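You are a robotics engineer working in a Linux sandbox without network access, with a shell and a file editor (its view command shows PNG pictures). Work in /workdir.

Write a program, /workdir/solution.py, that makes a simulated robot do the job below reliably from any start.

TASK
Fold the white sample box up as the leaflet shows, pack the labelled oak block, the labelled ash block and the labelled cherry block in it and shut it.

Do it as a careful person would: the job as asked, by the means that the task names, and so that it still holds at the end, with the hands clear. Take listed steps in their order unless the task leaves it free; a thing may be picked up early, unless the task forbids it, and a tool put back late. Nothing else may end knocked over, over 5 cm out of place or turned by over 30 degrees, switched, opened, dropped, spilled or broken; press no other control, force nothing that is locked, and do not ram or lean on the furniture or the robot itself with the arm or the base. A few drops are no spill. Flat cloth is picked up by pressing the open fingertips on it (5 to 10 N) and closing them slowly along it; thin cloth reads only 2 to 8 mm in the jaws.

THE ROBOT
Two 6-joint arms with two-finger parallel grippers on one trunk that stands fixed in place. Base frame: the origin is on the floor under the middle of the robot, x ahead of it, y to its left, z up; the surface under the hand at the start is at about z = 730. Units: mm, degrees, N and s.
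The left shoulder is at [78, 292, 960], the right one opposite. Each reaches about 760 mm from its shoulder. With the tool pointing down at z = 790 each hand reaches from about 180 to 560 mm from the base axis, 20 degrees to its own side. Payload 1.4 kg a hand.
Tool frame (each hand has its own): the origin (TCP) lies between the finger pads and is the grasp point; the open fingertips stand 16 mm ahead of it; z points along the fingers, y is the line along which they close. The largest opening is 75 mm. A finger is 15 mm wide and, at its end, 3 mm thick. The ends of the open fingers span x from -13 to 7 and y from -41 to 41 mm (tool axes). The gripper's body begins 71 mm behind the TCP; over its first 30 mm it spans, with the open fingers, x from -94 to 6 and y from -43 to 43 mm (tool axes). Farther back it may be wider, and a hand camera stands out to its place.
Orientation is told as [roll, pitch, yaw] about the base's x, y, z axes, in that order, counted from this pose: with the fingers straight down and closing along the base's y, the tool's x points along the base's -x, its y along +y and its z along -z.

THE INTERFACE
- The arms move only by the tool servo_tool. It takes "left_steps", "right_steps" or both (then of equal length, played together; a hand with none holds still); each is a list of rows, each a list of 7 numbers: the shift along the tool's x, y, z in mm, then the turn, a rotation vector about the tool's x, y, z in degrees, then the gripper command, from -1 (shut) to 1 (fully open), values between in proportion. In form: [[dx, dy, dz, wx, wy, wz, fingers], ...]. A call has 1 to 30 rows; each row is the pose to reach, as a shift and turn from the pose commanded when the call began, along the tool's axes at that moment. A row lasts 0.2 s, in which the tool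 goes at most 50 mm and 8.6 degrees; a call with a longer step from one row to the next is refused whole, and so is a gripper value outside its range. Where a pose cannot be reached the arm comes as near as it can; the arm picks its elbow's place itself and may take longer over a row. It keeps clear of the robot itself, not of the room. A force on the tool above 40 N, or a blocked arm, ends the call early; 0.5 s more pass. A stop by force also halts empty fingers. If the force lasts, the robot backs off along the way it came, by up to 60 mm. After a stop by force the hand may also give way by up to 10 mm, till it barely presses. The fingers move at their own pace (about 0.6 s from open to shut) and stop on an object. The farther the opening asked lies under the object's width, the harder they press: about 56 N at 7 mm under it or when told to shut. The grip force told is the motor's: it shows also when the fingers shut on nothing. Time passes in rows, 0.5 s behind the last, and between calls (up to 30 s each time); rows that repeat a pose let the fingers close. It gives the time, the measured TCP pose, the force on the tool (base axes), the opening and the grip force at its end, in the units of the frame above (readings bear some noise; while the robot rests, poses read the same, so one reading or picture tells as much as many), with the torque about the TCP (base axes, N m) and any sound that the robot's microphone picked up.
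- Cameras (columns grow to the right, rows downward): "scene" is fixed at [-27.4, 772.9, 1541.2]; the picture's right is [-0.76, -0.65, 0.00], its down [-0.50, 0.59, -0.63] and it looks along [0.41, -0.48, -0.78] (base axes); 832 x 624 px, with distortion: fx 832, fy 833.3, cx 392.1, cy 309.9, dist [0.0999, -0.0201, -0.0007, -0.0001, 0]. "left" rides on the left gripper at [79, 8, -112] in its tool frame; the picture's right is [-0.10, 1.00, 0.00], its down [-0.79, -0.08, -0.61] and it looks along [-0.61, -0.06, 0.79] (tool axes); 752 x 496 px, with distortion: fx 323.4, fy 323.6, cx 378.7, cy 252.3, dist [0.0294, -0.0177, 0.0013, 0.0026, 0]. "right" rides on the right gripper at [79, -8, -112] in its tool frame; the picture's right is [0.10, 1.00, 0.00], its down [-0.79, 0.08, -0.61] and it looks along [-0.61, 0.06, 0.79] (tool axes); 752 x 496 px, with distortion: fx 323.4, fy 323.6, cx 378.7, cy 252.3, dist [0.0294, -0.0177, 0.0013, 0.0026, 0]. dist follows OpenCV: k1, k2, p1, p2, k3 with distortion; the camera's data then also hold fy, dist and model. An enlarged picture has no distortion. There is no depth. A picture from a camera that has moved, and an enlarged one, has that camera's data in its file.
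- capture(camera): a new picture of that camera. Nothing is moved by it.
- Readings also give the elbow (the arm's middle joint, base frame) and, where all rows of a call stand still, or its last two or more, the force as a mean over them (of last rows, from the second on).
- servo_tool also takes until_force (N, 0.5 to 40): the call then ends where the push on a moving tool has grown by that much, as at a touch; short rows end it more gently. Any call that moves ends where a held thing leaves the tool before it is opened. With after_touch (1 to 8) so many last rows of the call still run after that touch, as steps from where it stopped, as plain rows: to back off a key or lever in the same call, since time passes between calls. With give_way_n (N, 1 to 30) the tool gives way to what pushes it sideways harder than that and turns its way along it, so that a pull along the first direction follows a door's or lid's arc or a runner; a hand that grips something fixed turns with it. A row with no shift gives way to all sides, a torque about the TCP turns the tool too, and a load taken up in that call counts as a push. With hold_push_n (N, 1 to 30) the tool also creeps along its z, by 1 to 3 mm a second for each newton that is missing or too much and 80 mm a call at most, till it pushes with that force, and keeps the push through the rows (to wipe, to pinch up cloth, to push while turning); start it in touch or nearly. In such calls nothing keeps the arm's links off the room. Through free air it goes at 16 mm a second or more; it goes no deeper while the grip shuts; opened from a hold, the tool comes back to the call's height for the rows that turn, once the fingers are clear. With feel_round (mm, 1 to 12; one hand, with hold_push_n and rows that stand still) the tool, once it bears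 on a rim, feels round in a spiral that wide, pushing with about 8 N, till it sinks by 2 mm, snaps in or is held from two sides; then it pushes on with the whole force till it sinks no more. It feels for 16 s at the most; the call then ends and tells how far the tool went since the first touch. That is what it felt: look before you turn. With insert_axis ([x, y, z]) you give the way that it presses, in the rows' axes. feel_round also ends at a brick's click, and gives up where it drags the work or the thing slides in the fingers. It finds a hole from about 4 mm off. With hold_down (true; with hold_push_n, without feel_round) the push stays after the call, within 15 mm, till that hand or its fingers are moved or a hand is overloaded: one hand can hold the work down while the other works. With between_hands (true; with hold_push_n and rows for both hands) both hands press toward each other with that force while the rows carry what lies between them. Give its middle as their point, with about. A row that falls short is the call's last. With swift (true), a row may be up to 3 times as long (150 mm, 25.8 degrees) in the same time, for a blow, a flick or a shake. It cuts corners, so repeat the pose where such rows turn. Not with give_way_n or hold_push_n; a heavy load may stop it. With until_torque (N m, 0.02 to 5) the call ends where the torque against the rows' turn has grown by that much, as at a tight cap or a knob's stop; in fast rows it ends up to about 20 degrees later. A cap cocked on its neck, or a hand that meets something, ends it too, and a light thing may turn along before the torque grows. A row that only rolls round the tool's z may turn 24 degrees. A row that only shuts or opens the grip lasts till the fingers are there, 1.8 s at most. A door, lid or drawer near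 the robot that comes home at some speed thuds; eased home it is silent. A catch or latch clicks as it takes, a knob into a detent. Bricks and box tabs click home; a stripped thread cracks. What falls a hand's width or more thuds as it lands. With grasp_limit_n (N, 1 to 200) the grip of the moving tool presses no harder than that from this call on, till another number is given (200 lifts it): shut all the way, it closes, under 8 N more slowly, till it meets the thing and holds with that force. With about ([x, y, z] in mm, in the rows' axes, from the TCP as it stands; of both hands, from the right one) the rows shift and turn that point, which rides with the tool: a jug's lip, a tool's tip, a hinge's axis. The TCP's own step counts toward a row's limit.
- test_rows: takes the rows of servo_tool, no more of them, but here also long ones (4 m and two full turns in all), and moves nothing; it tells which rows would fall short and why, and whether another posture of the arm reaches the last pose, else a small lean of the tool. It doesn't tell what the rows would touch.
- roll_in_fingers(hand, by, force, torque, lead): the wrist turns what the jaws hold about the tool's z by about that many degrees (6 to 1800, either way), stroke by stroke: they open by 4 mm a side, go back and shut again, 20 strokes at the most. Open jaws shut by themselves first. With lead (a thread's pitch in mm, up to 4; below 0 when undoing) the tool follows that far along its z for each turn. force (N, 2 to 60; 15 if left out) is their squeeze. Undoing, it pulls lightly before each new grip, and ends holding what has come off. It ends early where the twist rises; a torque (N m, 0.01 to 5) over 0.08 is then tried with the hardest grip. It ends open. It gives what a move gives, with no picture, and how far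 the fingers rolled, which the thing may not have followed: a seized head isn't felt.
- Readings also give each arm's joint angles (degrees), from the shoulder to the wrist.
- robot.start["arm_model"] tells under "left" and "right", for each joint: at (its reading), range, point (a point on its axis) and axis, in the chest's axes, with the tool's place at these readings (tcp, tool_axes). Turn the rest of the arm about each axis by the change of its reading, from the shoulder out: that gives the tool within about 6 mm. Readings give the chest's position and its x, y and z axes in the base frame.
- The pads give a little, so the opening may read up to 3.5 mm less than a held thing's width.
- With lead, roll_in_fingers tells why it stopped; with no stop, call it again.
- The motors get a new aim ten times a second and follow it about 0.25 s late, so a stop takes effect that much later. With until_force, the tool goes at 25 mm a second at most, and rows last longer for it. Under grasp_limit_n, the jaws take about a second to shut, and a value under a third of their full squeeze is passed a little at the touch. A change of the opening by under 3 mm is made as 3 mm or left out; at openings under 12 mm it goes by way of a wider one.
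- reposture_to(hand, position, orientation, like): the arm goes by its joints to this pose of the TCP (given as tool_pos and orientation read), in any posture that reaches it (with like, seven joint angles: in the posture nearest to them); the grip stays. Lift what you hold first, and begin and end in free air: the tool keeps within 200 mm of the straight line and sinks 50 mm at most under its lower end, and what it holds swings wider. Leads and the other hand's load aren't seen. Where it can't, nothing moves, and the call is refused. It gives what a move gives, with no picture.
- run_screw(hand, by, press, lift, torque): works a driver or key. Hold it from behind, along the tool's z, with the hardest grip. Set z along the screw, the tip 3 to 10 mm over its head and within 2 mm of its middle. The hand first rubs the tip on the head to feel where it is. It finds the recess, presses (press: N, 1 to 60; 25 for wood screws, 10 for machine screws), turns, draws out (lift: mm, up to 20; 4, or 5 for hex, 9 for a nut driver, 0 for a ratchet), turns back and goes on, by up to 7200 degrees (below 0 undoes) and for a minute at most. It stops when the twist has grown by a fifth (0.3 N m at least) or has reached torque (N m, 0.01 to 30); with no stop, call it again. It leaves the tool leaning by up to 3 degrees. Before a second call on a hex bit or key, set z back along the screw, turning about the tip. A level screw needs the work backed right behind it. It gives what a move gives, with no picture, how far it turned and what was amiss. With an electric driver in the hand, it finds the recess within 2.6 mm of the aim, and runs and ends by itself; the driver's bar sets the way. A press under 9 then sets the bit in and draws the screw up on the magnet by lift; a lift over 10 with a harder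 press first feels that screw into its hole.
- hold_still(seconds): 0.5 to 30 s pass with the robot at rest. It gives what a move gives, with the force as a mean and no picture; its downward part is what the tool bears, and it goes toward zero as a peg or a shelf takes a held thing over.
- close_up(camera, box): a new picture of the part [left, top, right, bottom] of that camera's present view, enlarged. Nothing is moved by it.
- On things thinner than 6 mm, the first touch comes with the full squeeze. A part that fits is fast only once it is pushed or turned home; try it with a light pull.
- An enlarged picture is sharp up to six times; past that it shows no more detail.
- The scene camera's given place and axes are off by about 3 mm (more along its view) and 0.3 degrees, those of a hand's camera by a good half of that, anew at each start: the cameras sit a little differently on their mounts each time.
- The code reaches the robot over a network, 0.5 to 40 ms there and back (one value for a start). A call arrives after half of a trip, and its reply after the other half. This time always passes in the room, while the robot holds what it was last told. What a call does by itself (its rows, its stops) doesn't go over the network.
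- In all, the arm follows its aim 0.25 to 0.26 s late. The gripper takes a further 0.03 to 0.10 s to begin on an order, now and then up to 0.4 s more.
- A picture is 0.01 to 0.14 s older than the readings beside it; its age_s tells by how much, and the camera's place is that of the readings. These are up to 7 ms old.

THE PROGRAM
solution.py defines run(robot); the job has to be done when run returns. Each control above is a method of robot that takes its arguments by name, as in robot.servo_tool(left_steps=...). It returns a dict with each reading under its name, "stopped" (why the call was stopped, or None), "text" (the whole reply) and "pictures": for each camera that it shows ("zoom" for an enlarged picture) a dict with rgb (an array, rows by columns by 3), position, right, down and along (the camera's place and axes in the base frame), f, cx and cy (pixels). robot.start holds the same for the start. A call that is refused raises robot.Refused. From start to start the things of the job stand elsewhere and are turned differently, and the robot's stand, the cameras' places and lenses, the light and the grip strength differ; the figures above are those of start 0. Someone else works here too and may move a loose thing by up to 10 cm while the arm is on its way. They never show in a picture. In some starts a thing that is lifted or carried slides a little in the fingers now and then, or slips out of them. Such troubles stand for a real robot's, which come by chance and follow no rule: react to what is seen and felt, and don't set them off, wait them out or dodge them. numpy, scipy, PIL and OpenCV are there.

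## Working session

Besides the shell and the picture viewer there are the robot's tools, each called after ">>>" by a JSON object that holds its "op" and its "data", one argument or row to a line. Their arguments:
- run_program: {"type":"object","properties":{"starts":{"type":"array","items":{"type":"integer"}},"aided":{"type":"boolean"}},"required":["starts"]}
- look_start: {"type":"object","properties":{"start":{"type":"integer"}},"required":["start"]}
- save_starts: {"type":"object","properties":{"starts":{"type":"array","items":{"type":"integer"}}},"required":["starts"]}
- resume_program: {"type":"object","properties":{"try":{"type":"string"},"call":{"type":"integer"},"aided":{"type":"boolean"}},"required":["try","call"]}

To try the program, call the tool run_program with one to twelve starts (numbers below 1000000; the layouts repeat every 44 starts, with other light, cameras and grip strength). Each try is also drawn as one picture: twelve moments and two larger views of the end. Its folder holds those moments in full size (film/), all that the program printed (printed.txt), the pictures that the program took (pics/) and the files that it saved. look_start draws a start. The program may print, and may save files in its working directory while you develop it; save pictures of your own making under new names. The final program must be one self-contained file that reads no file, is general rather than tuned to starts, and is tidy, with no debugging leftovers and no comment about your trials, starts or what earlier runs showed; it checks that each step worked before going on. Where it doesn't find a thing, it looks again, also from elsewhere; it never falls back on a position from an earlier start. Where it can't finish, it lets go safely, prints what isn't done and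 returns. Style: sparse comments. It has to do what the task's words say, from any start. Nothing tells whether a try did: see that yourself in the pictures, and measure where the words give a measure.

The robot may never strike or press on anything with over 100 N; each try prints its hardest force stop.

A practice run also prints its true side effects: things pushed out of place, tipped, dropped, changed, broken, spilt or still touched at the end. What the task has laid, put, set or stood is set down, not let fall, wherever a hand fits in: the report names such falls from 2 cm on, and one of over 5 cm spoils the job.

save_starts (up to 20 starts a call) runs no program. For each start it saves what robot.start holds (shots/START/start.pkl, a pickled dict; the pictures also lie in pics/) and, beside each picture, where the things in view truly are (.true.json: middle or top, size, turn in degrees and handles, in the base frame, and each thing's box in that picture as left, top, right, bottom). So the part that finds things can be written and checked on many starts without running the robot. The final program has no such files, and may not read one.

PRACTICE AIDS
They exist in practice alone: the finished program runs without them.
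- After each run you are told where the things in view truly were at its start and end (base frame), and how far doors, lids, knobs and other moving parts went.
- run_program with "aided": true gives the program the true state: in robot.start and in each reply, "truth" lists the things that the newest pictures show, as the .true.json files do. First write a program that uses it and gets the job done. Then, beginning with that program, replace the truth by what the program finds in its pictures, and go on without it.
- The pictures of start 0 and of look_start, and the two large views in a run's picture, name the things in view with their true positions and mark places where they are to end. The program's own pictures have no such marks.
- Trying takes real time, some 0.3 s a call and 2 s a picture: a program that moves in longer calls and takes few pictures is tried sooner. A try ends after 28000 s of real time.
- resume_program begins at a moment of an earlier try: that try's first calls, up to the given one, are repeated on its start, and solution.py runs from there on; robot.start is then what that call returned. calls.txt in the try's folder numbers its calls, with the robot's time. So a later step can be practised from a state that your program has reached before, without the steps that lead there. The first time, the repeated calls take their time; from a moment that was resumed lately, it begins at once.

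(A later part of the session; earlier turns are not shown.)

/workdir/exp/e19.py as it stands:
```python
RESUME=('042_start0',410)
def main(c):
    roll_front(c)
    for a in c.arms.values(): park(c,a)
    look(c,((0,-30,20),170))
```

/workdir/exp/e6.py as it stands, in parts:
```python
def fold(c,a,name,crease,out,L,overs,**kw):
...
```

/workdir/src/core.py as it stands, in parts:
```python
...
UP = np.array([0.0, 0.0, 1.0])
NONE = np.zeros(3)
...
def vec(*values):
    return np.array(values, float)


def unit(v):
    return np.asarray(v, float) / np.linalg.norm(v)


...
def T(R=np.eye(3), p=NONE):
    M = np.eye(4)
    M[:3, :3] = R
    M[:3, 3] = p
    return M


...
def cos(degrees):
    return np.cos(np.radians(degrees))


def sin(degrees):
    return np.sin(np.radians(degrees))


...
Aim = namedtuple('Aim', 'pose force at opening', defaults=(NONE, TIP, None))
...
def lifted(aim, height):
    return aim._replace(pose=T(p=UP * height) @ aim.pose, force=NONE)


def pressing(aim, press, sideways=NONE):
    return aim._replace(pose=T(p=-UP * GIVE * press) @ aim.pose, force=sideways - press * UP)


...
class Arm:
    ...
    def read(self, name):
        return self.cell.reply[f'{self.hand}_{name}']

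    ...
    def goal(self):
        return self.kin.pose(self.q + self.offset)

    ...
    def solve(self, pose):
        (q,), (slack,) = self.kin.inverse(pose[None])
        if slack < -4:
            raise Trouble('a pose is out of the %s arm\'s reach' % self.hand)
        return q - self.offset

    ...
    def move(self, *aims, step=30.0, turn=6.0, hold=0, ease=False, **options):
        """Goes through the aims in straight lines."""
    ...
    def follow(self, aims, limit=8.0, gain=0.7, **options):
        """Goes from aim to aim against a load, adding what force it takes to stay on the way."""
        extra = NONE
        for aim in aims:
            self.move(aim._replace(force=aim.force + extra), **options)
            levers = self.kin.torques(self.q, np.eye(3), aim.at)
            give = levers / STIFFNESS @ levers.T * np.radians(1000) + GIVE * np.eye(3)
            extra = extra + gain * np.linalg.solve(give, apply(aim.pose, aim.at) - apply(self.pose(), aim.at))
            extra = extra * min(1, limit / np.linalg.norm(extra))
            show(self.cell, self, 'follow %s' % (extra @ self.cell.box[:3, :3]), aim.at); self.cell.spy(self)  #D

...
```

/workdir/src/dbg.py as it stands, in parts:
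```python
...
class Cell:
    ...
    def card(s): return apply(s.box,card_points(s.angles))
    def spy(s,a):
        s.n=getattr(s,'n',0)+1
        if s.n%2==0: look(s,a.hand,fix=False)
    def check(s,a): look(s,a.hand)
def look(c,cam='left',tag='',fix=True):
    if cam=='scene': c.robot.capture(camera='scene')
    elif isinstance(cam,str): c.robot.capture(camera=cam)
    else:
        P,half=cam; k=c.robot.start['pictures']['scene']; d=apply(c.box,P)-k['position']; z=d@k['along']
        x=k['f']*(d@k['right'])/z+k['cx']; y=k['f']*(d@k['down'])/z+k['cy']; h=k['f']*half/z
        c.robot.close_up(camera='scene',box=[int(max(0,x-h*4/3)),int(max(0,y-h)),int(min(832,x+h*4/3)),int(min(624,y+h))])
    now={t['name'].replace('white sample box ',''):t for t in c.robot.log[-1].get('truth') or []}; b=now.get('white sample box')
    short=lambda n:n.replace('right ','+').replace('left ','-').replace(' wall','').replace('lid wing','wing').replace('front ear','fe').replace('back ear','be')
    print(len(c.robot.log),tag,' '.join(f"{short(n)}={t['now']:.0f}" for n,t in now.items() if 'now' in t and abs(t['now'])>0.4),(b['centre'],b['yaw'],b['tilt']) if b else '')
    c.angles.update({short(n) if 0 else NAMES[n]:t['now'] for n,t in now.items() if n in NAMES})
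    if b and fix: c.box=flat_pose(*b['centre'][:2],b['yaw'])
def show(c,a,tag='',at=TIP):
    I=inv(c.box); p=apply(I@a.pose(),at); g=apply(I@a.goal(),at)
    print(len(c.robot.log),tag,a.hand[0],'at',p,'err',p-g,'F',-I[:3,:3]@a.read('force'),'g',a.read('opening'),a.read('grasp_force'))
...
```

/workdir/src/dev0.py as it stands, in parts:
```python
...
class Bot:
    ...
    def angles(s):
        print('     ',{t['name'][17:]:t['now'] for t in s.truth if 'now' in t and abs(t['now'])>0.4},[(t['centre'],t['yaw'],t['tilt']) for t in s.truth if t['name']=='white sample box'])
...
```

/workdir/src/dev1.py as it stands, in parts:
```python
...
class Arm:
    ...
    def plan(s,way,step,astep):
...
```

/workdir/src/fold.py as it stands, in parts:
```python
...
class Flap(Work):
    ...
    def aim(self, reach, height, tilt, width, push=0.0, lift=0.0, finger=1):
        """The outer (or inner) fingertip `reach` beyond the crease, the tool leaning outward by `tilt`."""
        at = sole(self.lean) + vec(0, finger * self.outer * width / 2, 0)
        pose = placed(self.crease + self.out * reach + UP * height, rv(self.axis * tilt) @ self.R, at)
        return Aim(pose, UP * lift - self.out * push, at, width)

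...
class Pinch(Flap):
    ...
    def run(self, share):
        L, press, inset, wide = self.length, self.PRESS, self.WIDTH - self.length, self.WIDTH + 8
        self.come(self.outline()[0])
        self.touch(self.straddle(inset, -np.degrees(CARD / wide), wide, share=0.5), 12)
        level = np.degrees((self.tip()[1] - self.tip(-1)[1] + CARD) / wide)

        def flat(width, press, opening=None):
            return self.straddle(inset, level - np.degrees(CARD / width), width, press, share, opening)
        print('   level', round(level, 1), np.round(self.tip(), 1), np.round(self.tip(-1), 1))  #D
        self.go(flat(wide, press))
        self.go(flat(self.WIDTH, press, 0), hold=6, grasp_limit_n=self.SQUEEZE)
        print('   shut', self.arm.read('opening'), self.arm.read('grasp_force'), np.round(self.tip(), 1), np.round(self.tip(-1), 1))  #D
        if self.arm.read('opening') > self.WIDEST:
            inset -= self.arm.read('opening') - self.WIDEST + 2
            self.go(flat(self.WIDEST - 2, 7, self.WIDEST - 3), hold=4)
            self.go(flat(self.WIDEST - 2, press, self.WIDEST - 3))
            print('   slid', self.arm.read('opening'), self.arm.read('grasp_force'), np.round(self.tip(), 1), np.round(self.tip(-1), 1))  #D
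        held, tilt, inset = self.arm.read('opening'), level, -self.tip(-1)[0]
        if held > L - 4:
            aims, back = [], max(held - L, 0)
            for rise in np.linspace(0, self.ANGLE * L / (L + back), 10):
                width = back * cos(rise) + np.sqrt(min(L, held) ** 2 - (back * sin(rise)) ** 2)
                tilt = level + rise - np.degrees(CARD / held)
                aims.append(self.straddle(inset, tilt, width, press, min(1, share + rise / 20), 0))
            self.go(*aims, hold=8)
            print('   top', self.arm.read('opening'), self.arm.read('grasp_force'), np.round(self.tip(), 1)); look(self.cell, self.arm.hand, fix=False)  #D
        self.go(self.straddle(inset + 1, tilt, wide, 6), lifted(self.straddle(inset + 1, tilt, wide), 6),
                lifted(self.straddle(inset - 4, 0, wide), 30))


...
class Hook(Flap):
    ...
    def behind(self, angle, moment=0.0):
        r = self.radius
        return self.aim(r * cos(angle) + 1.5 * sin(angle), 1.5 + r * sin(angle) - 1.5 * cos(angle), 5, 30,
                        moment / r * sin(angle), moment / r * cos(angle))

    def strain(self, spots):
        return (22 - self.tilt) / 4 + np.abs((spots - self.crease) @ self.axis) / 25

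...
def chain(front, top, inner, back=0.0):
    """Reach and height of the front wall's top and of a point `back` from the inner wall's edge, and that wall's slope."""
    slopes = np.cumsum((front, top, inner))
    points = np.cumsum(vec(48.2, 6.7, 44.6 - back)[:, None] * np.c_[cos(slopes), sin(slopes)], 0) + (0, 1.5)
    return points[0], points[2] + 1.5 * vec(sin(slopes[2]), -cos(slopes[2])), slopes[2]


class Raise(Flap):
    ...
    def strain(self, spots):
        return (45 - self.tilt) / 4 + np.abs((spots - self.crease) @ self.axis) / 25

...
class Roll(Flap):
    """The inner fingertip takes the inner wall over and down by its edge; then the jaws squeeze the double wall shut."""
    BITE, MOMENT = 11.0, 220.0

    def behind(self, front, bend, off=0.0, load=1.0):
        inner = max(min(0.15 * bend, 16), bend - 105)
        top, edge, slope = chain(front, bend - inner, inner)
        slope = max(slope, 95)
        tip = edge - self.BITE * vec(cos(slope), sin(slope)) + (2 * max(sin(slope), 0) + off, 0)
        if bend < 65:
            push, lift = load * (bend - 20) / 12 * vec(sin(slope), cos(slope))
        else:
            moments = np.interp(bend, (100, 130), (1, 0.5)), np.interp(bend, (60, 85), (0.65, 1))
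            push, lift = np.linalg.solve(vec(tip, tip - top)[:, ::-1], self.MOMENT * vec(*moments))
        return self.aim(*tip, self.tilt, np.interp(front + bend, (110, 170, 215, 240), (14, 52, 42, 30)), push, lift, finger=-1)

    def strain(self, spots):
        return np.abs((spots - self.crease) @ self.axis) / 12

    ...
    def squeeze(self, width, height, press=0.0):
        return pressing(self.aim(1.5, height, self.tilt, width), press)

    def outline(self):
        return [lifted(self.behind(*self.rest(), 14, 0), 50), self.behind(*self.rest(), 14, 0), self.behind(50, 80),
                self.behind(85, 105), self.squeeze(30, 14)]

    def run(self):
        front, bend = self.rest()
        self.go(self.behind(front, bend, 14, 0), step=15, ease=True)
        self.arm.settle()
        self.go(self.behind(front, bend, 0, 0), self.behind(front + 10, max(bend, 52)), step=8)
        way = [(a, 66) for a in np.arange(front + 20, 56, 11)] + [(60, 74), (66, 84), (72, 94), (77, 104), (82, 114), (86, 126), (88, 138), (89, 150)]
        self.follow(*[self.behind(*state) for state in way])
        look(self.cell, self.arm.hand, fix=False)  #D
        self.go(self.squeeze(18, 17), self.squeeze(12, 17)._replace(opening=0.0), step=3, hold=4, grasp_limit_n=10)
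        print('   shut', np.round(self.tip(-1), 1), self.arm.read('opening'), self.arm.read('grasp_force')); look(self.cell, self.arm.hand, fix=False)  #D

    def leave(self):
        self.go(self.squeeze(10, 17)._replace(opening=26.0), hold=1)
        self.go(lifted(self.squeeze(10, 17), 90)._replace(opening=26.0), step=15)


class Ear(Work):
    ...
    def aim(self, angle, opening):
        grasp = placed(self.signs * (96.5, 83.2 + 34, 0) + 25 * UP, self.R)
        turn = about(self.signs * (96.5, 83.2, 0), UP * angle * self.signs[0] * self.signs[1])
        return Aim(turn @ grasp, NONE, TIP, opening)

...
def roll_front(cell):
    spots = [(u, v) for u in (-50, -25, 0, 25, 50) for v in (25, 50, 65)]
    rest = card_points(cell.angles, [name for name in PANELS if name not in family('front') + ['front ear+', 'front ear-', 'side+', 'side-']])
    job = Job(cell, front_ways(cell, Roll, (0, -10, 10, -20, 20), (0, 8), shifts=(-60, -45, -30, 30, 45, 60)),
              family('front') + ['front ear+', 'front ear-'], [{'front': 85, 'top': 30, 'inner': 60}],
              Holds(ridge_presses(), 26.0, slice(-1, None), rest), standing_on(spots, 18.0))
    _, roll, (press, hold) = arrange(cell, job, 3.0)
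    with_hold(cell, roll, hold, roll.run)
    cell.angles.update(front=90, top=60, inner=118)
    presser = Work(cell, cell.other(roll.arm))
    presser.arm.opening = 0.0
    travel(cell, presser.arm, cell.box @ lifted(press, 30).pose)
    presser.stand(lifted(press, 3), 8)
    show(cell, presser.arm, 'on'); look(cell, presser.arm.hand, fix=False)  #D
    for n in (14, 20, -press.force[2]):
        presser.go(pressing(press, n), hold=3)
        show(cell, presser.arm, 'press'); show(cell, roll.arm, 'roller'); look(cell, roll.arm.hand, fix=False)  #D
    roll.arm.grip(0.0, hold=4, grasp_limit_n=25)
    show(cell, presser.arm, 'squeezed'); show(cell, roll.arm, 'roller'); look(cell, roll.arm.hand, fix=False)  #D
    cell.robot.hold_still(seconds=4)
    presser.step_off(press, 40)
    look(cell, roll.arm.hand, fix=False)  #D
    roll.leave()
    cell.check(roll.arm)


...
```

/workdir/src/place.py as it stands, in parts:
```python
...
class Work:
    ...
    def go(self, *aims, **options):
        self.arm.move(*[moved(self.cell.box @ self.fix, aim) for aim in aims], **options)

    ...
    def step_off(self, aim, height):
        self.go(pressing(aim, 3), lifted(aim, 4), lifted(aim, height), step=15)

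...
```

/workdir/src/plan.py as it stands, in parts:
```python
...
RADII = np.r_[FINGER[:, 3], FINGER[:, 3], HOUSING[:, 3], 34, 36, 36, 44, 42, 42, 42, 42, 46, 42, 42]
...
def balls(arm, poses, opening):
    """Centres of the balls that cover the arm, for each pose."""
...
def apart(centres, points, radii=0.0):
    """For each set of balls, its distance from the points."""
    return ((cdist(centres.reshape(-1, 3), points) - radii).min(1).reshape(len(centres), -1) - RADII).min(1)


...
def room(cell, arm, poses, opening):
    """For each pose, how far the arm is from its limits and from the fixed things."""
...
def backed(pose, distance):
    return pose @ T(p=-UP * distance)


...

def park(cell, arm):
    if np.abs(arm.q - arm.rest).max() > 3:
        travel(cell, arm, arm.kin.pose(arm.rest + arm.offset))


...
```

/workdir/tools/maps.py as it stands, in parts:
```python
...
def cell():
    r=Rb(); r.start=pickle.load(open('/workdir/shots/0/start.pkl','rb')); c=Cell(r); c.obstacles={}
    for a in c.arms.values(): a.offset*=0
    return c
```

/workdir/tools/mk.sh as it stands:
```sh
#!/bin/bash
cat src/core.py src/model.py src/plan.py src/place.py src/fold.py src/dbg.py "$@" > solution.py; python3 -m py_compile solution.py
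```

View /workdir/view/a.jpg

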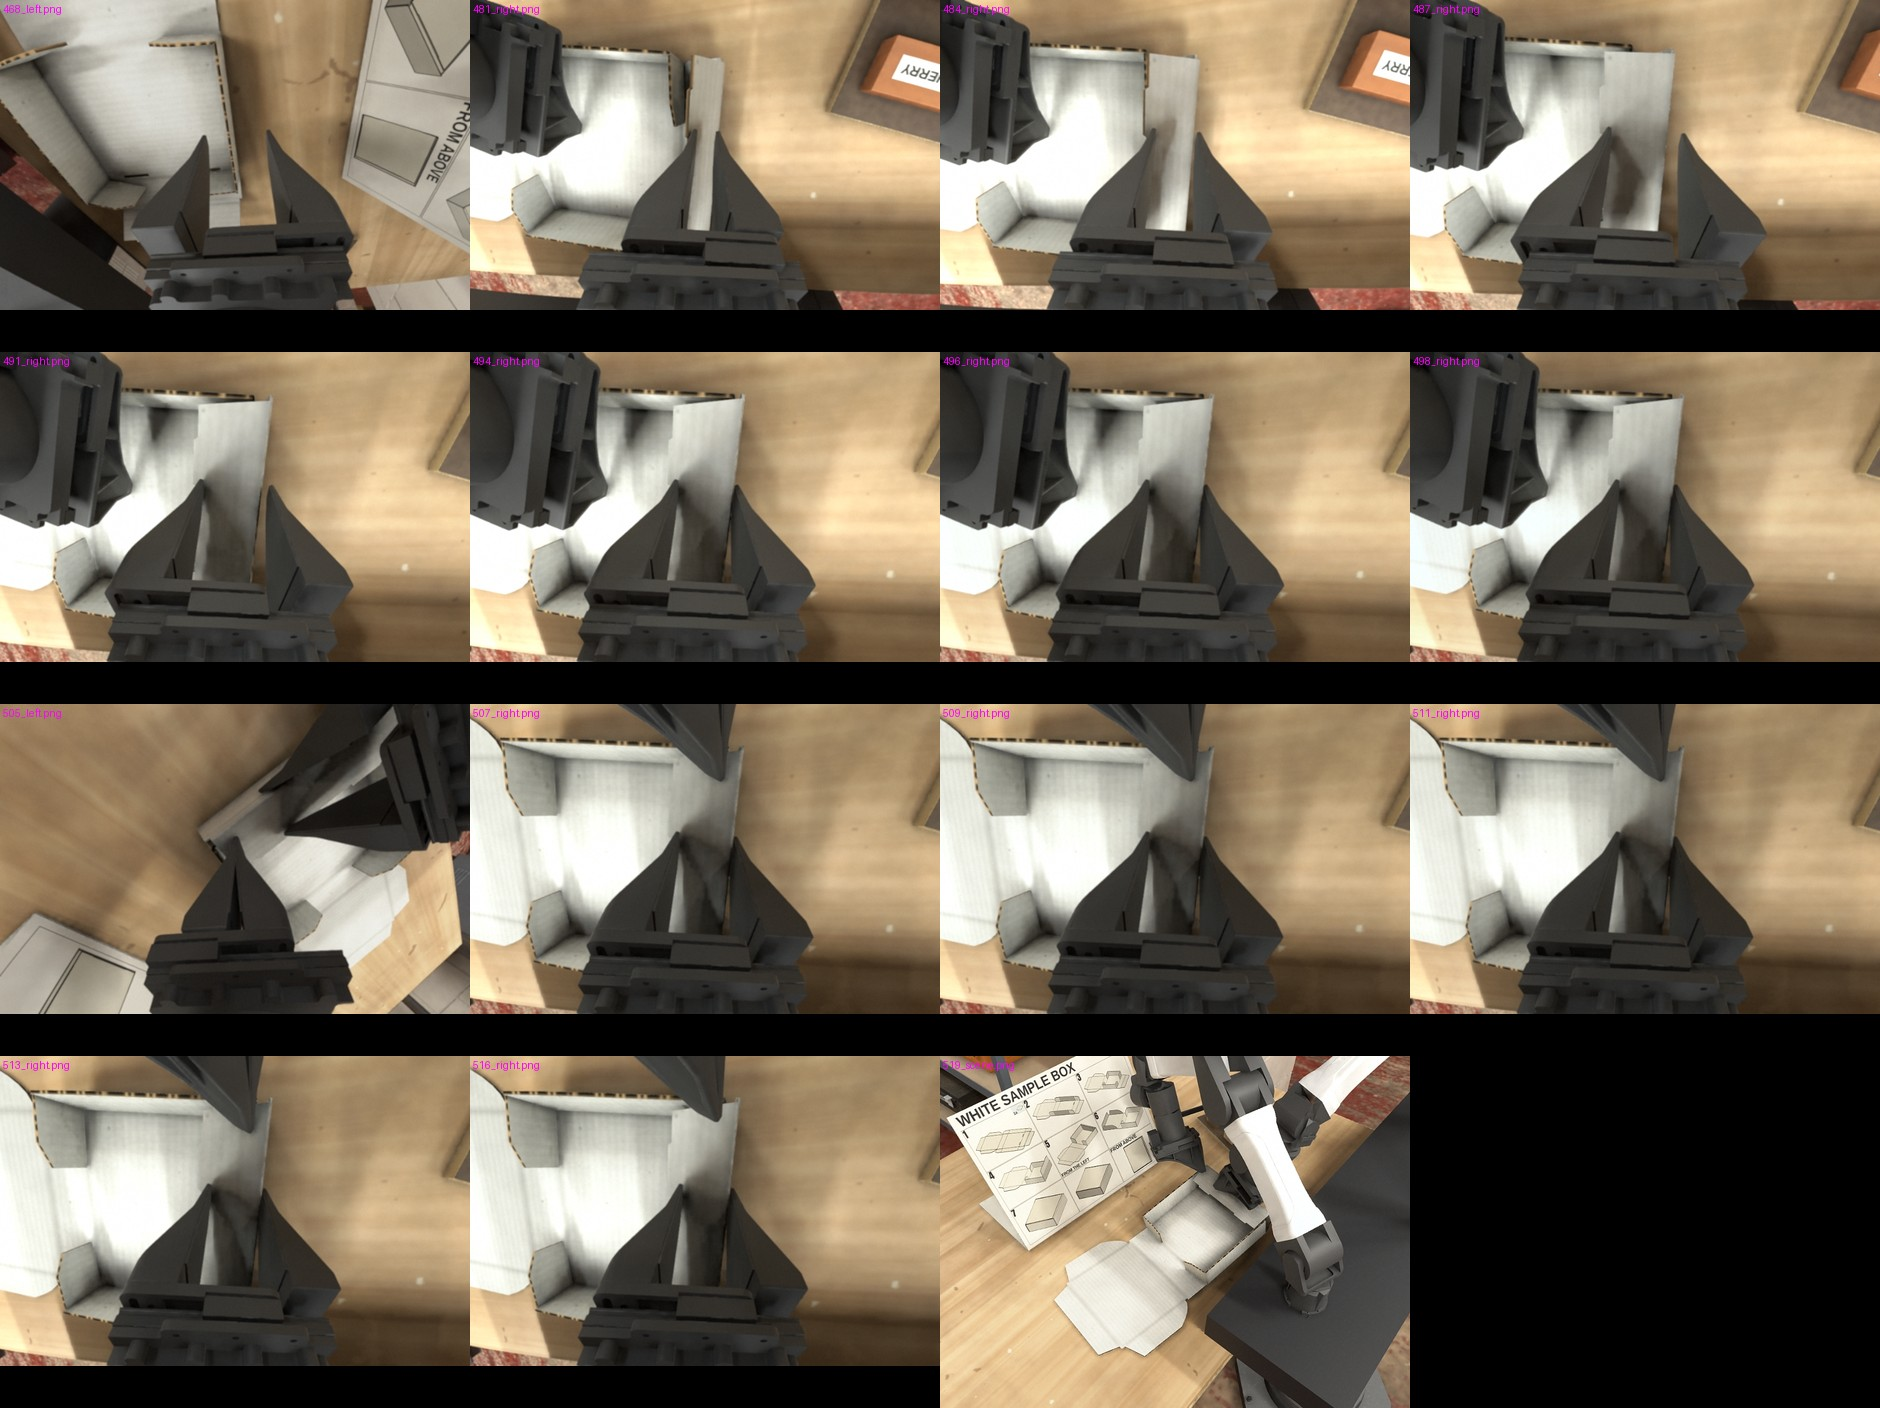

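```bash
cd /workdir
python3 - <<'E'
p='src/fold.py'; s=open(p).read()
a=s.index('    def behind(self, front, bend'); b=s.index('    def strain(self, spots):\n        return np.abs((spots - self.crease) @ self.axis) / 12')
s=s[:a]+'''    def behind(self, front, bend, off=0.0, load=1.0):
        inner = max(0.75 * bend, bend - 20)
        top, edge, slope = chain(front, bend - inner, inner)
        slope = max(slope, 95)
        tip = edge - self.BITE * vec(cos(slope), sin(slope)) + (2 * max(sin(slope), 0) + off, 0)
        if front < 90:
            push, lift = load * self.MOMENT * tip[::-1] / (tip @ tip)
        else:
            moments = np.interp(bend, (105, 130), (1.4, 0.6)), np.interp(bend, (55, 80), (0.5, 1))
            push, lift = np.linalg.solve(vec(tip, tip - top)[:, ::-1], self.MOMENT * vec(*moments))
        width = max(14, np.interp(slope, (120, 160, 190, 210), (0, 14, 12, 4)) - tip[0])
        return self.aim(*tip, self.tilt, width, push, lift, finger=-1)

'''+s[b:]
s=s.replace("self.behind(50, 80),\n                self.behind(85, 105),","self.behind(70, 55),\n                self.behind(90, 100),")
a=s.index("        self.go(self.behind(front, bend, 0, 0), self.behind(front + 10"); b=s.index("        look(self.cell, self.arm.hand, fix=False)  #D\n        self.go(self.squeeze(18")
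s=s[:a]+'''        self.go(self.behind(front, bend, 0, 0), step=8)
        way = [*np.linspace((front, bend), (88, max(55, bend)), 7)[1:], *[(90, a) for a in range(66, 152, 12) if a > bend]]
        self.follow(*[self.behind(*state) for state in way])
'''+s[b:]
s=s.replace('''        self.go(self.squeeze(10, 17)._replace(opening=26.0), hold=1)
        self.go(lifted(self.squeeze(10, 17), 90)._replace(opening=26.0), step=15)
''','''        loose = self.squeeze(10, 17)._replace(opening=self.arm.read('opening') + 18)
        self.go(loose, hold=1)
        self.go(loose._replace(pose=backed(loose.pose, 90)), step=15)
''')
s=s.replace('''    presser.step_off(press, 40)
''','''    presser.go(pressing(press, 3), press._replace(pose=backed(press.pose, 50), force=NONE), step=15)
''')
s=s.replace('''    cell.angles.update(front=90, top=60, inner=118)
''','''    if roll.arm.read('opening') > 20:
        roll.leave()
        return cell.check(roll.arm)
    cell.angles.update(front=90, top=60, inner=118)
''')
open(p,'w').write(s)
p='src/core.py'; s=open(p).read()
s=s.replace("show(self.cell, self, 'follow %s' % (extra @ self.cell.box[:3, :3]), aim.at); self.cell.spy(self)","self.cell.spy(self, extra, aim.at)")
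open(p,'w').write(s)
p='src/dbg.py'; s=open(p).read()
s=s.replace('''    def spy(s,a):
        s.n=getattr(s,'n',0)+1
        if s.n%2==0: look(s,a.hand,fix=False)''','''    def spy(s,a,extra,at):
        s.n=getattr(s,'n',0)+1
        if s.n%2==0: show(s,a,'follow %s'%(extra@s.box[:3,:3]),at); look(s,a.hand,fix=False)''')
s=s.replace('''    print(len(c.robot.log),tag,' '.join(f"{short(n)}={t['now']:.0f}" for n,t in now.items() if 'now' in t and abs(t['now'])>0.4),(b['centre'],b['yaw'],b['tilt']) if b else '')''','''    seen=c.__dict__.setdefault('told',{}); new={n:round(t['now']) for n,t in sorted(now.items()) if 'now' in t and abs(t['now']-seen.get(n,0))>1.4}; seen.update(new)
    bb=b and (*map(int,b['centre']),int(b['yaw']),b['tilt']); print(len(c.robot.log),tag,' '.join(f"{short(n)}={v}" for n,v in new.items()),bb if bb and bb!=seen.get(0) else ''); seen[0]=bb or seen.get(0)''')
open(p,'w').write(s)
E
tools/mk.sh exp/e19.py; time python3 tools/fake.py | cut -c1-150 | head -20
```

```text
score 9 Roll right [ 30.  -86.5   0. ] 8 [0.9 0.  0.3] -20 hold [ 80. -81.  52.] [-0.4  0.  -0.9] -26.0 hold [25. 50.  3.] [ 0.  0. -1.] -18.0
418 follow [-0. -0.  0.] r at [  30.  -141.2   69.1] err [0. 0. 0.] F [-0.2 -0.2 -0.8] g 13.999999999999998 0.0
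419   
421 follow [-0. -0.  0.] r at [  30.  -101.    82.8] err [0. 0. 0.] F [-0.2 -0.2 -0.8] g 13.999999999999998 0.0
422   
424 follow [-0. -0.  0.] r at [ 30.  -62.1  77.6] err [0. 0. 0.] F [-0.2 -0.2 -0.8] g 32.460044548135514 0.0
425   
427 follow [-0. -0.  0.] r at [ 30.  -52.1  64.5] err [0. 0. 0.] F [-0.2 -0.2 -0.8] g 47.84124109032665 0.0
428   
430 follow [-0. -0.  0.] r at [ 30.  -51.   50.5] err [0. 0. 0.] F [-0.2 -0.2 -0.8] g 46.669161881164484 0.0
431   
433 follow [-0. -0.  0.] r at [ 30.  -56.1  37.5] err [0. 0. 0.] F [-0.2 -0.2 -0.8] g 34.356183849718924 0.0
434   
436 follow [-0. -0.  0.] r at [ 30.  -66.1  27.6] err [0. 0. 0.] F [-0.2 -0.2 -0.8] g 24.390573065958655 0.0
437   
438   
   shut [-4.4 17.8] 0.0 0.0
440   
444 on l at [ 80.  -81.   53.7] err [0. 0. 0.] F [ 0.6  0.1 -0.7] g 0.0 0.1
445   
real	0m2.224s
user	0m1.940s
sys	0m0.335s
```

>>> {"op": "resume_program", "data": {
  "try": "042_start0",
  "call": 410,
  "aided": true
}}

```text
start 0: the program ran to its end; ended at 960 s after 52 calls; force stops 0; side effects: sample box right front ear is still touched; picture: runs/044_start0/film.png
truly, at the start (base frame, mm): white sample box middle [336.0, 246.0, 731.0], turned -7.0 degrees; labelled oak block middle [517.0, -143.0, 751.0], turned 71.0 degrees; white sample box inside top [336.0, 248.0, 733.0], turned -7.0 degrees; labelled ash block middle [441.0, -117.0, 751.0], turned 71.0 degrees; labelled cherry block middle [366.0, -90.0, 751.0], turned 71.0 degrees; order board middle [441.0, -117.0, 736.0], turned 71.0 degrees; white sample box inner wall middle [317.0, 82.0, 731.0], turned to 0.0 degrees (shut 90.0, open 0.0); white sample box front wall middle [324.0, 136.0, 731.0], turned to -0.0 degrees (shut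 90.0, open 0.0); white sample box wall top middle [320.0, 109.0, 731.0], turned to -0.0 degrees (shut 90.0, open 0.0); white sample box left front ear middle [204.0, 148.0, 731.0], turned to -0.0 degrees (shut 90.0, open 0.0); white sample box left side middle [216.0, 260.0, 731.0], turned to 0.0 degrees (shut 90.0, open 0.0); white sample box right front ear middle [443.0, 121.0, 731.0], turned to -0.0 degrees (shut 90.0, open 0.0); white sample box right side middle [456.0, 232.0, 731.0], turned to 0.0 degrees (shut 90.0, open 0.0); white sample box back wall middle [349.0, 356.0, 731.0], turned to -0.0 degrees (shut 90.0, open 0.0); white sample box left back ear middle [229.0, 369.0, 731.0], turned to 0.0 degrees (shut 90.0, open 0.0); white sample box right back ear middle [469.0, 342.0, 731.0], turned to 0.0 degrees (shut 90.0, open 0.0)
truly, at the end (base frame, mm): white sample box middle [320.0, 230.0, 739.0], turned -7.0 degrees; white sample box inside top [320.0, 232.0, 741.0], turned -7.0 degrees; white sample box right front ear middle [377.0, 135.0, 756.0], turned to 83.8 degrees (shut 90.0, open 0.0); white sample box front wall middle [307.0, 121.0, 736.0], turned to 15.1 degrees (shut 90.0, open 0.0); white sample box wall top middle [304.0, 94.0, 741.0], turned to 4.3 degrees (shut 90.0, open 0.0); white sample box inner wall middle [301.0, 74.0, 757.0], turned to 27.8 degrees (shut 90.0, open 0.0); white sample box left front ear middle [237.0, 148.0, 759.0], turned to 78.0 degrees (shut 90.0, open 0.0); white sample box right side middle [416.0, 217.0, 764.0], turned to 89.2 degrees (shut 90.0, open 0.0); white sample box left side middle [220.0, 240.0, 763.0], turned to 80.7 degrees (shut 90.0, open 0.0); white sample box right back ear middle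 [399.0, 303.0, 771.0], turned to 87.2 degrees (shut 90.0, open 0.0); white sample box left back ear middle [257.0, 324.0, 775.0], turned to 80.3 degrees (shut 90.0, open 0.0); white sample box back wall middle [333.0, 340.0, 749.0], turned to -2.7 degrees (shut 90.0, open 0.0); order board middle [441.0, -117.0, 736.0], turned 71.0 degrees; box leaflet middle [661.0, 278.0, 863.0], turned -94.0 degrees; white sample box lid middle [346.0, 445.0, 752.0], turned to -1.2 degrees (shut 90.0, open 0.0); white sample box right lid wing middle [456.0, 434.0, 752.0], turned to 0.1 degrees (shut 90.0, open 0.0)
truly, parts that move: white sample box inner wall turns from 90 (shut) to 0 (open) degrees: 0 at the start, 0 to 48 on the way, 27.8 at the end; white sample box front wall turns from 90 (shut) to 0 (open) degrees: -0 at the start, -0 to 37.4 on the way, 15.1 at the end; white sample box wall top turns from 90 (shut) to 0 (open) degrees: -0 at the start, -0 to 12.9 on the way, 4.3 at the end; white sample box left front ear turns from 90 (shut) to 0 (open) degrees: -0 at the start, -0 to 78.1 on the way, 78 at the end; white sample box left side turns from 90 (shut) to 0 (open) degrees: 0 at the start, 0 to 81 on the way, 80.7 at the end; white sample box right front ear turns from 90 (shut) to 0 (open) degrees: -0 at the start, -0 to 86.8 on the way, 83.8 at the end; white sample box right side turns from 90 (shut) to 0 (open) degrees: 0 at the start, 0 to 91.3 on the way, 89.2 at the end; white sample box back wall turns from 90 (shut) to 0 (open) degrees: -0 at the start, -2.7 to -0 on the way, -2.7 at the end
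score 9 Roll right [ 30.  -86.5   0. ] 8 [0.9 0.  0.3] -20 hold [ 80. -81.  52.] [-0.4  0.  -0.9] -26.0 hold [25. 50.  3.] [ 0.  0. -1.] -18.0
422 follow [ 0.5 -0.1 -2.8] r at [  32.6 -138.5   72.9] err [2.6 2.7 3.9] F [ 0.7  7.  -0.7] g 13.1 0.1
423  front=32 inner=41 -be=80 -fe=78 -side=81 +be=87 +fe=86 +side=90 wall top=10 (323, 227, 731, -9, 0)
425 follow [ 0.5 -0.1 -2.8] r at [ 27.5 -99.   83.4] err [-2.5  2.   0.6] F [ 1.1  8.7 -0.7] g 13.3 0.0
426  front=16 inner=28 wall top=4 
428 follow [-0.  -2.  -0.7] r at [ 27.5 -61.8  71.2] err [-2.5  0.2 -6.4] F [ 1.3  7.4 -0.9] g 32.3 0.1
429   
431 follow [ 0.  -2.4  2.8] r at [ 23.5 -65.   46.6] err [ -6.5 -12.9 -17.9] F [ 0.5  7.5 -1.8] g 48.2 0.1
432   
434 follow [ 0.7 -1.5  4.4] r at [ 25.5 -58.3  41.7] err [-4.5 -7.3 -8.8] F [-0.6 -1.2 -2.4] g 48.2 0.1
435   
437 follow [0.8 0.8 5.7] r at [ 29.4 -74.3  25.3] err [ -0.6 -18.2 -12.1] F [ 0.7  4.7 -1.1] g 34.6 0.0
438   
440 follow [0.3 2.2 7.2] r at [ 30.2 -76.6  18.4] err [  0.2 -10.5  -9.3] F [ 0.1 -6.3  1.7] g 24.6 0.0
441   
442   
   shut [-6.  18.7] 3.8 7.6
444   
450 on l at [ 83.3 -81.3  45.6] err [ 3.3 -0.3 -8.2] F [ 3.8 -1.3 -8.5] g 0.0 3.1
451  +fe=79 (318, 233, 733, -6, 1)
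452 press l at [ 83.9 -81.1  44.4] err [ 3.9 -0.1 -5.3] F [ -1.8  -0.1 -15.5] g 0.0 2.6
452 roller r at [ 36.3 -83.2  21. ] err [ 1.1 -0.9  1.3] F [-1.4 -5.1 -0.4] g 3.6 7.0
453   
454 press l at [ 84.6 -79.6  43.7] err [ 4.6  1.4 -5.1] F [ -2.9   0.5 -19.9] g 0.0 2.5
454 roller r at [ 36.  -83.1  20.8] err [ 0.8 -0.8  1.1] F [-0.4 -3.9 -0.7] g 3.6 6.2
455   
456 press l at [ 84.1 -80.8  42.7] err [ 4.1  0.2 -5.1] F [  1.9  -1.  -26.6] g 0.0 2.4
456 roller r at [ 36.9 -83.4  20.8] err [ 1.7 -1.1  1.1] F [-0.7 -4.3 -1.2] g 3.6 6.8
457   (318, 233, 732, -6, 1)
458 squeezed l at [ 84.8 -82.5  42.8] err [ 4.8 -1.5 -5. ] F [  3.5  -0.3 -26.6] g 0.0 2.6
458 roller r at [ 35.7 -84.   20.6] err [ 0.6 -1.7  0.9] F [-0.5 -2.4 -0.5] g 2.8 22.3
459  back=-3 (317, 233, 738, -6, 4)
  !! 461 None {'left hand out of reach, approached as far as the arm can': 'row 16 (row 16: joint 4 at its end (1 is at the shoulder); short by 16.0 mm and 1.0 degrees)'}
TROUBLE the left arm was stopped
462  +fe=84 (320, 230, 739, -7, 5)
```

```bash
cd /workdir && python3 - <<'E'
p='src/fold.py'; s=open(p).read()
a=s.index('    def behind(self, front, bend'); b=s.index('    def strain(self, spots):\n        return np.abs((spots - self.crease) @ self.axis) / 12')
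s=s[:a]+'''    def behind(self, front, bend, off=0.0, load=1.0):
        inner = max(0.75 * bend, bend - 20)
        top, edge, slope = chain(front, bend - inner, inner)
        slope = max(slope, 95)
        bite = 21 if front < 90 else np.interp(bend, (55, 85), (19, 10))
        tip = edge - bite * vec(cos(slope), sin(slope)) + (2 * max(sin(slope), 0), 0) + off * vec(sin(slope), -cos(slope))
        if front < 90:
            push, lift = load * self.MOMENT * tip[::-1] / (tip @ tip)
        else:
            moments = np.interp(bend, (105, 130), (1.4, 0.6)), np.interp(bend, (55, 80), (0.5, 1))
            push, lift = np.linalg.solve(vec(tip, tip - top)[:, ::-1], self.MOMENT * vec(*moments))
        width = max(14, top[0] - tip[0] + np.interp(slope, (110, 150, 190, 210), (0, 14, 12, 4)))
        return self.aim(*tip, self.tilt, width, push, lift, finger=-1)

'''+s[b:]
s=s.replace("    BITE, MOMENT = 11.0, 220.0\n","    MOMENT = 220.0\n")
s=s.replace("way = [*np.linspace((front, bend), (88, max(55, bend)), 7)[1:], *[(90, a) for a in range(66, 152, 12) if a > bend]]",
"way = [*np.linspace((front + 8, bend + 14), (88, bend + 22), 6), *[(90, a) for a in range(66, 152, 12) if a > bend + 26]]")
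s=s.replace("    if roll.arm.read('opening') > 20:","    if not 7 < roll.arm.read('opening') < 20:")
s=s.replace('''        self.go(loose._replace(pose=backed(loose.pose, 90)), step=15)
''','''        retreat(self.cell, self.arm, 80)
''')
s=s.replace('''    presser.go(pressing(press, 3), press._replace(pose=backed(press.pose, 50), force=NONE), step=15)
''','''    presser.go(pressing(press, 3), lifted(press, 2), step=15)
    retreat(cell, presser.arm, 40)
''')
open(p,'w').write(s)
p='src/plan.py'; s=open(p).read()
s=s.replace('''def park(cell, arm):''','''def retreat(cell, arm, distance):
    """Draws the hand back and up, as far as the arm can and by the line that has most room."""
    here, other = arm.goal(), cell.other(arm)
    others, options = balls(other, other.goal()[None], other.opening)[0], []
    for upward in (0.5, 0.0, 1.0):
        way = unit(upward * UP - (1 - upward) * here[:3, 2]) * distance
        poses = np.array([T(p=way * share) @ here for share in np.linspace(0, 1, 9)])
        margin = np.minimum(room(cell, arm, poses, arm.opening), apart(balls(arm, poses, arm.opening), others, RADII) - 4)
        count = np.argmax(np.r_[margin < min(margin[0], 2) - 1, True])
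        options.append((count, poses[count - 1]))
    arm.move(Aim(max(options, key=lambda option: option[0])[1]), step=15)


def park(cell, arm):''')
open(p,'w').write(s)
E
tools/mk.sh exp/e19.py; time python3 tools/fake.py | cut -c1-150 | grep -v '^[0-9]* *$' | head -20
```

```text
score 9 Roll right [ 30.  -86.5   0. ] 8 [0.9 0.  0.3] -20 hold [ 80. -81.  52.] [-0.4  0.  -0.9] -26.0 hold [25. 50.  3.] [ 0.  0. -1.] -18.0
418 follow [-0. -0.  0.] r at [  30.  -140.    57.3] err [0. 0. 0.] F [-0.2 -0.2 -0.8] g 13.999999999999998 0.0
421 follow [-0. -0.  0.] r at [  30.  -104.7   72.4] err [0. 0. 0.] F [-0.2 -0.2 -0.8] g 13.999999999999998 0.0
424 follow [-0. -0.  0.] r at [ 30.  -69.6  71.2] err [0. 0. 0.] F [-0.2 -0.2 -0.8] g 30.596191936614932 0.0
427 follow [-0. -0.  0.] r at [ 30.  -53.2  64.2] err [0. 0. 0.] F [-0.2 -0.2 -0.8] g 46.39861206285279 0.0
430 follow [-0. -0.  0.] r at [ 30.  -50.   50.3] err [0. 0. 0.] F [-0.2 -0.2 -0.8] g 47.64730948189829 0.0
433 follow [-0. -0.  0.] r at [ 30.  -55.3  36.9] err [0. 0. 0.] F [-0.2 -0.2 -0.8] g 35.165200844093874 0.0
436 follow [-0. -0.  0.] r at [ 30.  -65.6  26.8] err [0. 0. 0.] F [-0.2 -0.2 -0.8] g 24.89057306595866 0.0
   shut [-4.4 17.8] 0.0 0.0
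calls 27 time 47 cpu 1.2
real	0m2.000s
user	0m1.748s
sys	0m0.307s
```

>>> {"op": "resume_program", "data": {
  "try": "042_start0",
  "call": 410,
  "aided": true
}}

```text
start 0: the program ran to its end; ended at 946 s after 40 calls; force stops 0; side effects: none; picture: runs/045_start0/film.png
truly, at the start (base frame, mm): white sample box middle [336.0, 246.0, 731.0], turned -7.0 degrees; labelled oak block middle [517.0, -143.0, 751.0], turned 71.0 degrees; white sample box inside top [336.0, 248.0, 733.0], turned -7.0 degrees; labelled ash block middle [441.0, -117.0, 751.0], turned 71.0 degrees; labelled cherry block middle [366.0, -90.0, 751.0], turned 71.0 degrees; order board middle [441.0, -117.0, 736.0], turned 71.0 degrees; white sample box inner wall middle [317.0, 82.0, 731.0], turned to 0.0 degrees (shut 90.0, open 0.0); white sample box front wall middle [324.0, 136.0, 731.0], turned to -0.0 degrees (shut 90.0, open 0.0); white sample box wall top middle [320.0, 109.0, 731.0], turned to -0.0 degrees (shut 90.0, open 0.0); white sample box left front ear middle [204.0, 148.0, 731.0], turned to -0.0 degrees (shut 90.0, open 0.0); white sample box left side middle [216.0, 260.0, 731.0], turned to 0.0 degrees (shut 90.0, open 0.0); white sample box right front ear middle [443.0, 121.0, 731.0], turned to -0.0 degrees (shut 90.0, open 0.0); white sample box right side middle [456.0, 232.0, 731.0], turned to 0.0 degrees (shut 90.0, open 0.0); white sample box back wall middle [349.0, 356.0, 731.0], turned to -0.0 degrees (shut 90.0, open 0.0); white sample box left back ear middle [229.0, 369.0, 731.0], turned to 0.0 degrees (shut 90.0, open 0.0); white sample box right back ear middle [469.0, 342.0, 731.0], turned to 0.0 degrees (shut 90.0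, open 0.0)
truly, at the end (base frame, mm): white sample box middle [323.0, 234.0, 732.0], turned -9.0 degrees; labelled oak block middle [517.0, -143.0, 751.0], turned 71.0 degrees; white sample box inside top [323.0, 236.0, 733.0], turned -9.0 degrees; labelled ash block middle [441.0, -117.0, 751.0], turned 71.0 degrees; labelled cherry block middle [366.0, -90.0, 751.0], turned 71.0 degrees; white sample box left back ear middle [263.0, 332.0, 759.0], turned to 80.2 degrees (shut 90.0, open 0.0); white sample box right back ear middle [405.0, 307.0, 756.0], turned to 87.2 degrees (shut 90.0, open 0.0); white sample box back wall middle [340.0, 344.0, 731.0], turned to -0.0 degrees (shut 90.0, open 0.0); white sample box lid middle [356.0, 448.0, 731.0], turned to 0.0 degrees (shut 90.0, open 0.0); white sample box left side middle [224.0, 250.0, 755.0], turned to 81.2 degrees (shut 90.0, open 0.0); white sample box left lid wing middle [247.0, 468.0, 732.0], turned to 0.5 degrees (shut 90.0, open 0.0); white sample box right side middle [418.0, 220.0, 756.0], turned to 89.4 degrees (shut 90.0, open 0.0); white sample box right lid wing middle [465.0, 434.0, 732.0], turned to 0.1 degrees (shut 90.0, open 0.0); white sample box inner wall middle [306.0, 128.0, 794.0], turned to 66.4 degrees (shut 90.0, open 0.0); white sample box lid flap middle [371.0, 548.0, 732.0], turned to 0.1 degrees (shut 90.0, open 0.0); white sample box left front ear middle [238.0, 158.0, 760.0], turned to 80.3 degrees (shut 90.0, open 0.0)
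truly, parts that move: white sample box inner wall turns from 90 (shut) to 0 (open) degrees: 0 at the start, 0 to 115.8 on the way, 66.4 at the end; white sample box front wall turns from 90 (shut) to 0 (open) degrees: -0 at the start, -0 to 90.5 on the way, 50.9 at the end; white sample box wall top turns from 90 (shut) to 0 (open) degrees: -0 at the start, -0 to 16.1 on the way, 6.1 at the end; white sample box left front ear turns from 90 (shut) to 0 (open) degrees: -0 at the start, -0 to 91.9 on the way, 80.3 at the end; white sample box left side turns from 90 (shut) to 0 (open) degrees: 0 at the start, 0 to 83.8 on the way, 81.2 at the end; white sample box right front ear turns from 90 (shut) to 0 (open) degrees: -0 at the start, -0 to 90 on the way, 86.8 at the end; white sample box right side turns from 90 (shut) to 0 (open) degrees: 0 at the start, 0 to 91.3 on the way, 89.4 at the end; white sample box back wall turns from 90 (shut) to 0 (open) degrees: -0 at the start, -0 to -0 on the way, -0 at the end
score 9 Roll right [ 30.  -86.5   0. ] 8 [0.9 0.  0.3] -20 hold [ 80. -81.  52.] [-0.4  0.  -0.9] -26.0 hold [25. 50.  3.] [ 0.  0. -1.] -18.0
420 follow [-0.3 -0.5 -1.8] r at [  33.7 -133.    65.4] err [3.7 7.  8.1] F [ 0.7 10.1  0.7] g 13.1 0.1
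421  front=36 inner=41 -be=80 -fe=78 -side=81 +be=87 +fe=86 +side=90 wall top=10 (323, 227, 731, -9, 0)
423 follow [-0.9 -0.3 -2.2] r at [  32.9 -105.2   74.4] err [ 2.9 -0.5  2. ] F [-0.8 12.6 -1.2] g 13.1 0.1
424  front=53 inner=46 -fe=80 -side=80 wall top=13 
426 follow [-1.  -1.2 -2.4] r at [ 29.7 -62.9  73.9] err [-0.3  6.7  2.8] F [ 0.  10.6 -2.2] g 30.8 0.1
427  front=84 -fe=88 -side=78 +fe=89 
429 follow [-1.3 -2.6 -0.8] r at [ 27.5 -51.4  60.4] err [-2.5  1.8 -3.9] F [-2.  -0.8 -6.4] g 47.0 0.2
430  front=89 inner=63 -fe=91 wall top=16 
432 follow [-0.4 -2.1 -1.1] r at [ 26.7 -51.5  50.3] err [-3.3 -1.4  0.1] F [-0.4  3.7 -9.4] g 47.3 0.8
433  inner=78 
435 follow [ 0.9 -0.6 -3.5] r at [ 29.2 -55.8  42.4] err [-0.8 -0.5  5.5] F [  2.3   3.6 -11.4] g 35.8 1.4
436  inner=94 -fe=89 -side=80 wall top=14 
438 follow [ 2.7  1.  -7.2] r at [ 29.2 -62.9  37.8] err [-0.8  2.7 11. ] F [  3.3  -5.4 -13.2] g 26.0 12.5
439  inner=108 -side=82 wall top=12 
440   
   shut [-24.6  39.5] 24.0 6.0
442  inner=114 -side=84 wall top=14 
446  front=51 inner=66 -fe=80 -side=81 +fe=87 wall top=6 (323, 234, 732, -9, 0)
  !! 450 None {'2.28 times; it has an f, cx and cy of its own': ''}
450
```

```bash
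cd /workdir && python3 - <<'E'
p='src/fold.py'; s=open(p).read()
s=s.replace('''        self.go(self.squeeze(18, 17), self.squeeze(12, 17)._replace(opening=0.0), step=3, hold=4, grasp_limit_n=10)
''','''        self.go(self.squeeze(18, 20, 6)._replace(opening=0.0), self.squeeze(12, 17, 4)._replace(opening=0.0), step=3, hold=5, grasp_limit_n=45)
        print('   hard', np.round(self.tip(-1), 1), self.arm.read('opening'), self.arm.read('grasp_force')); look(self.cell, self.arm.hand, fix=False)  #D
        self.go(self.squeeze(12, 17)._replace(opening=0.0), hold=2, grasp_limit_n=10)
''')
open(p,'w').write(s)
p='src/dbg.py'; s=open(p).read()
s=s.replace("if s.n%2==0: show","if s.n%4==0: show")
open(p,'w').write(s)
E
tools/mk.sh exp/e19.py
```

```text
(no output)
```

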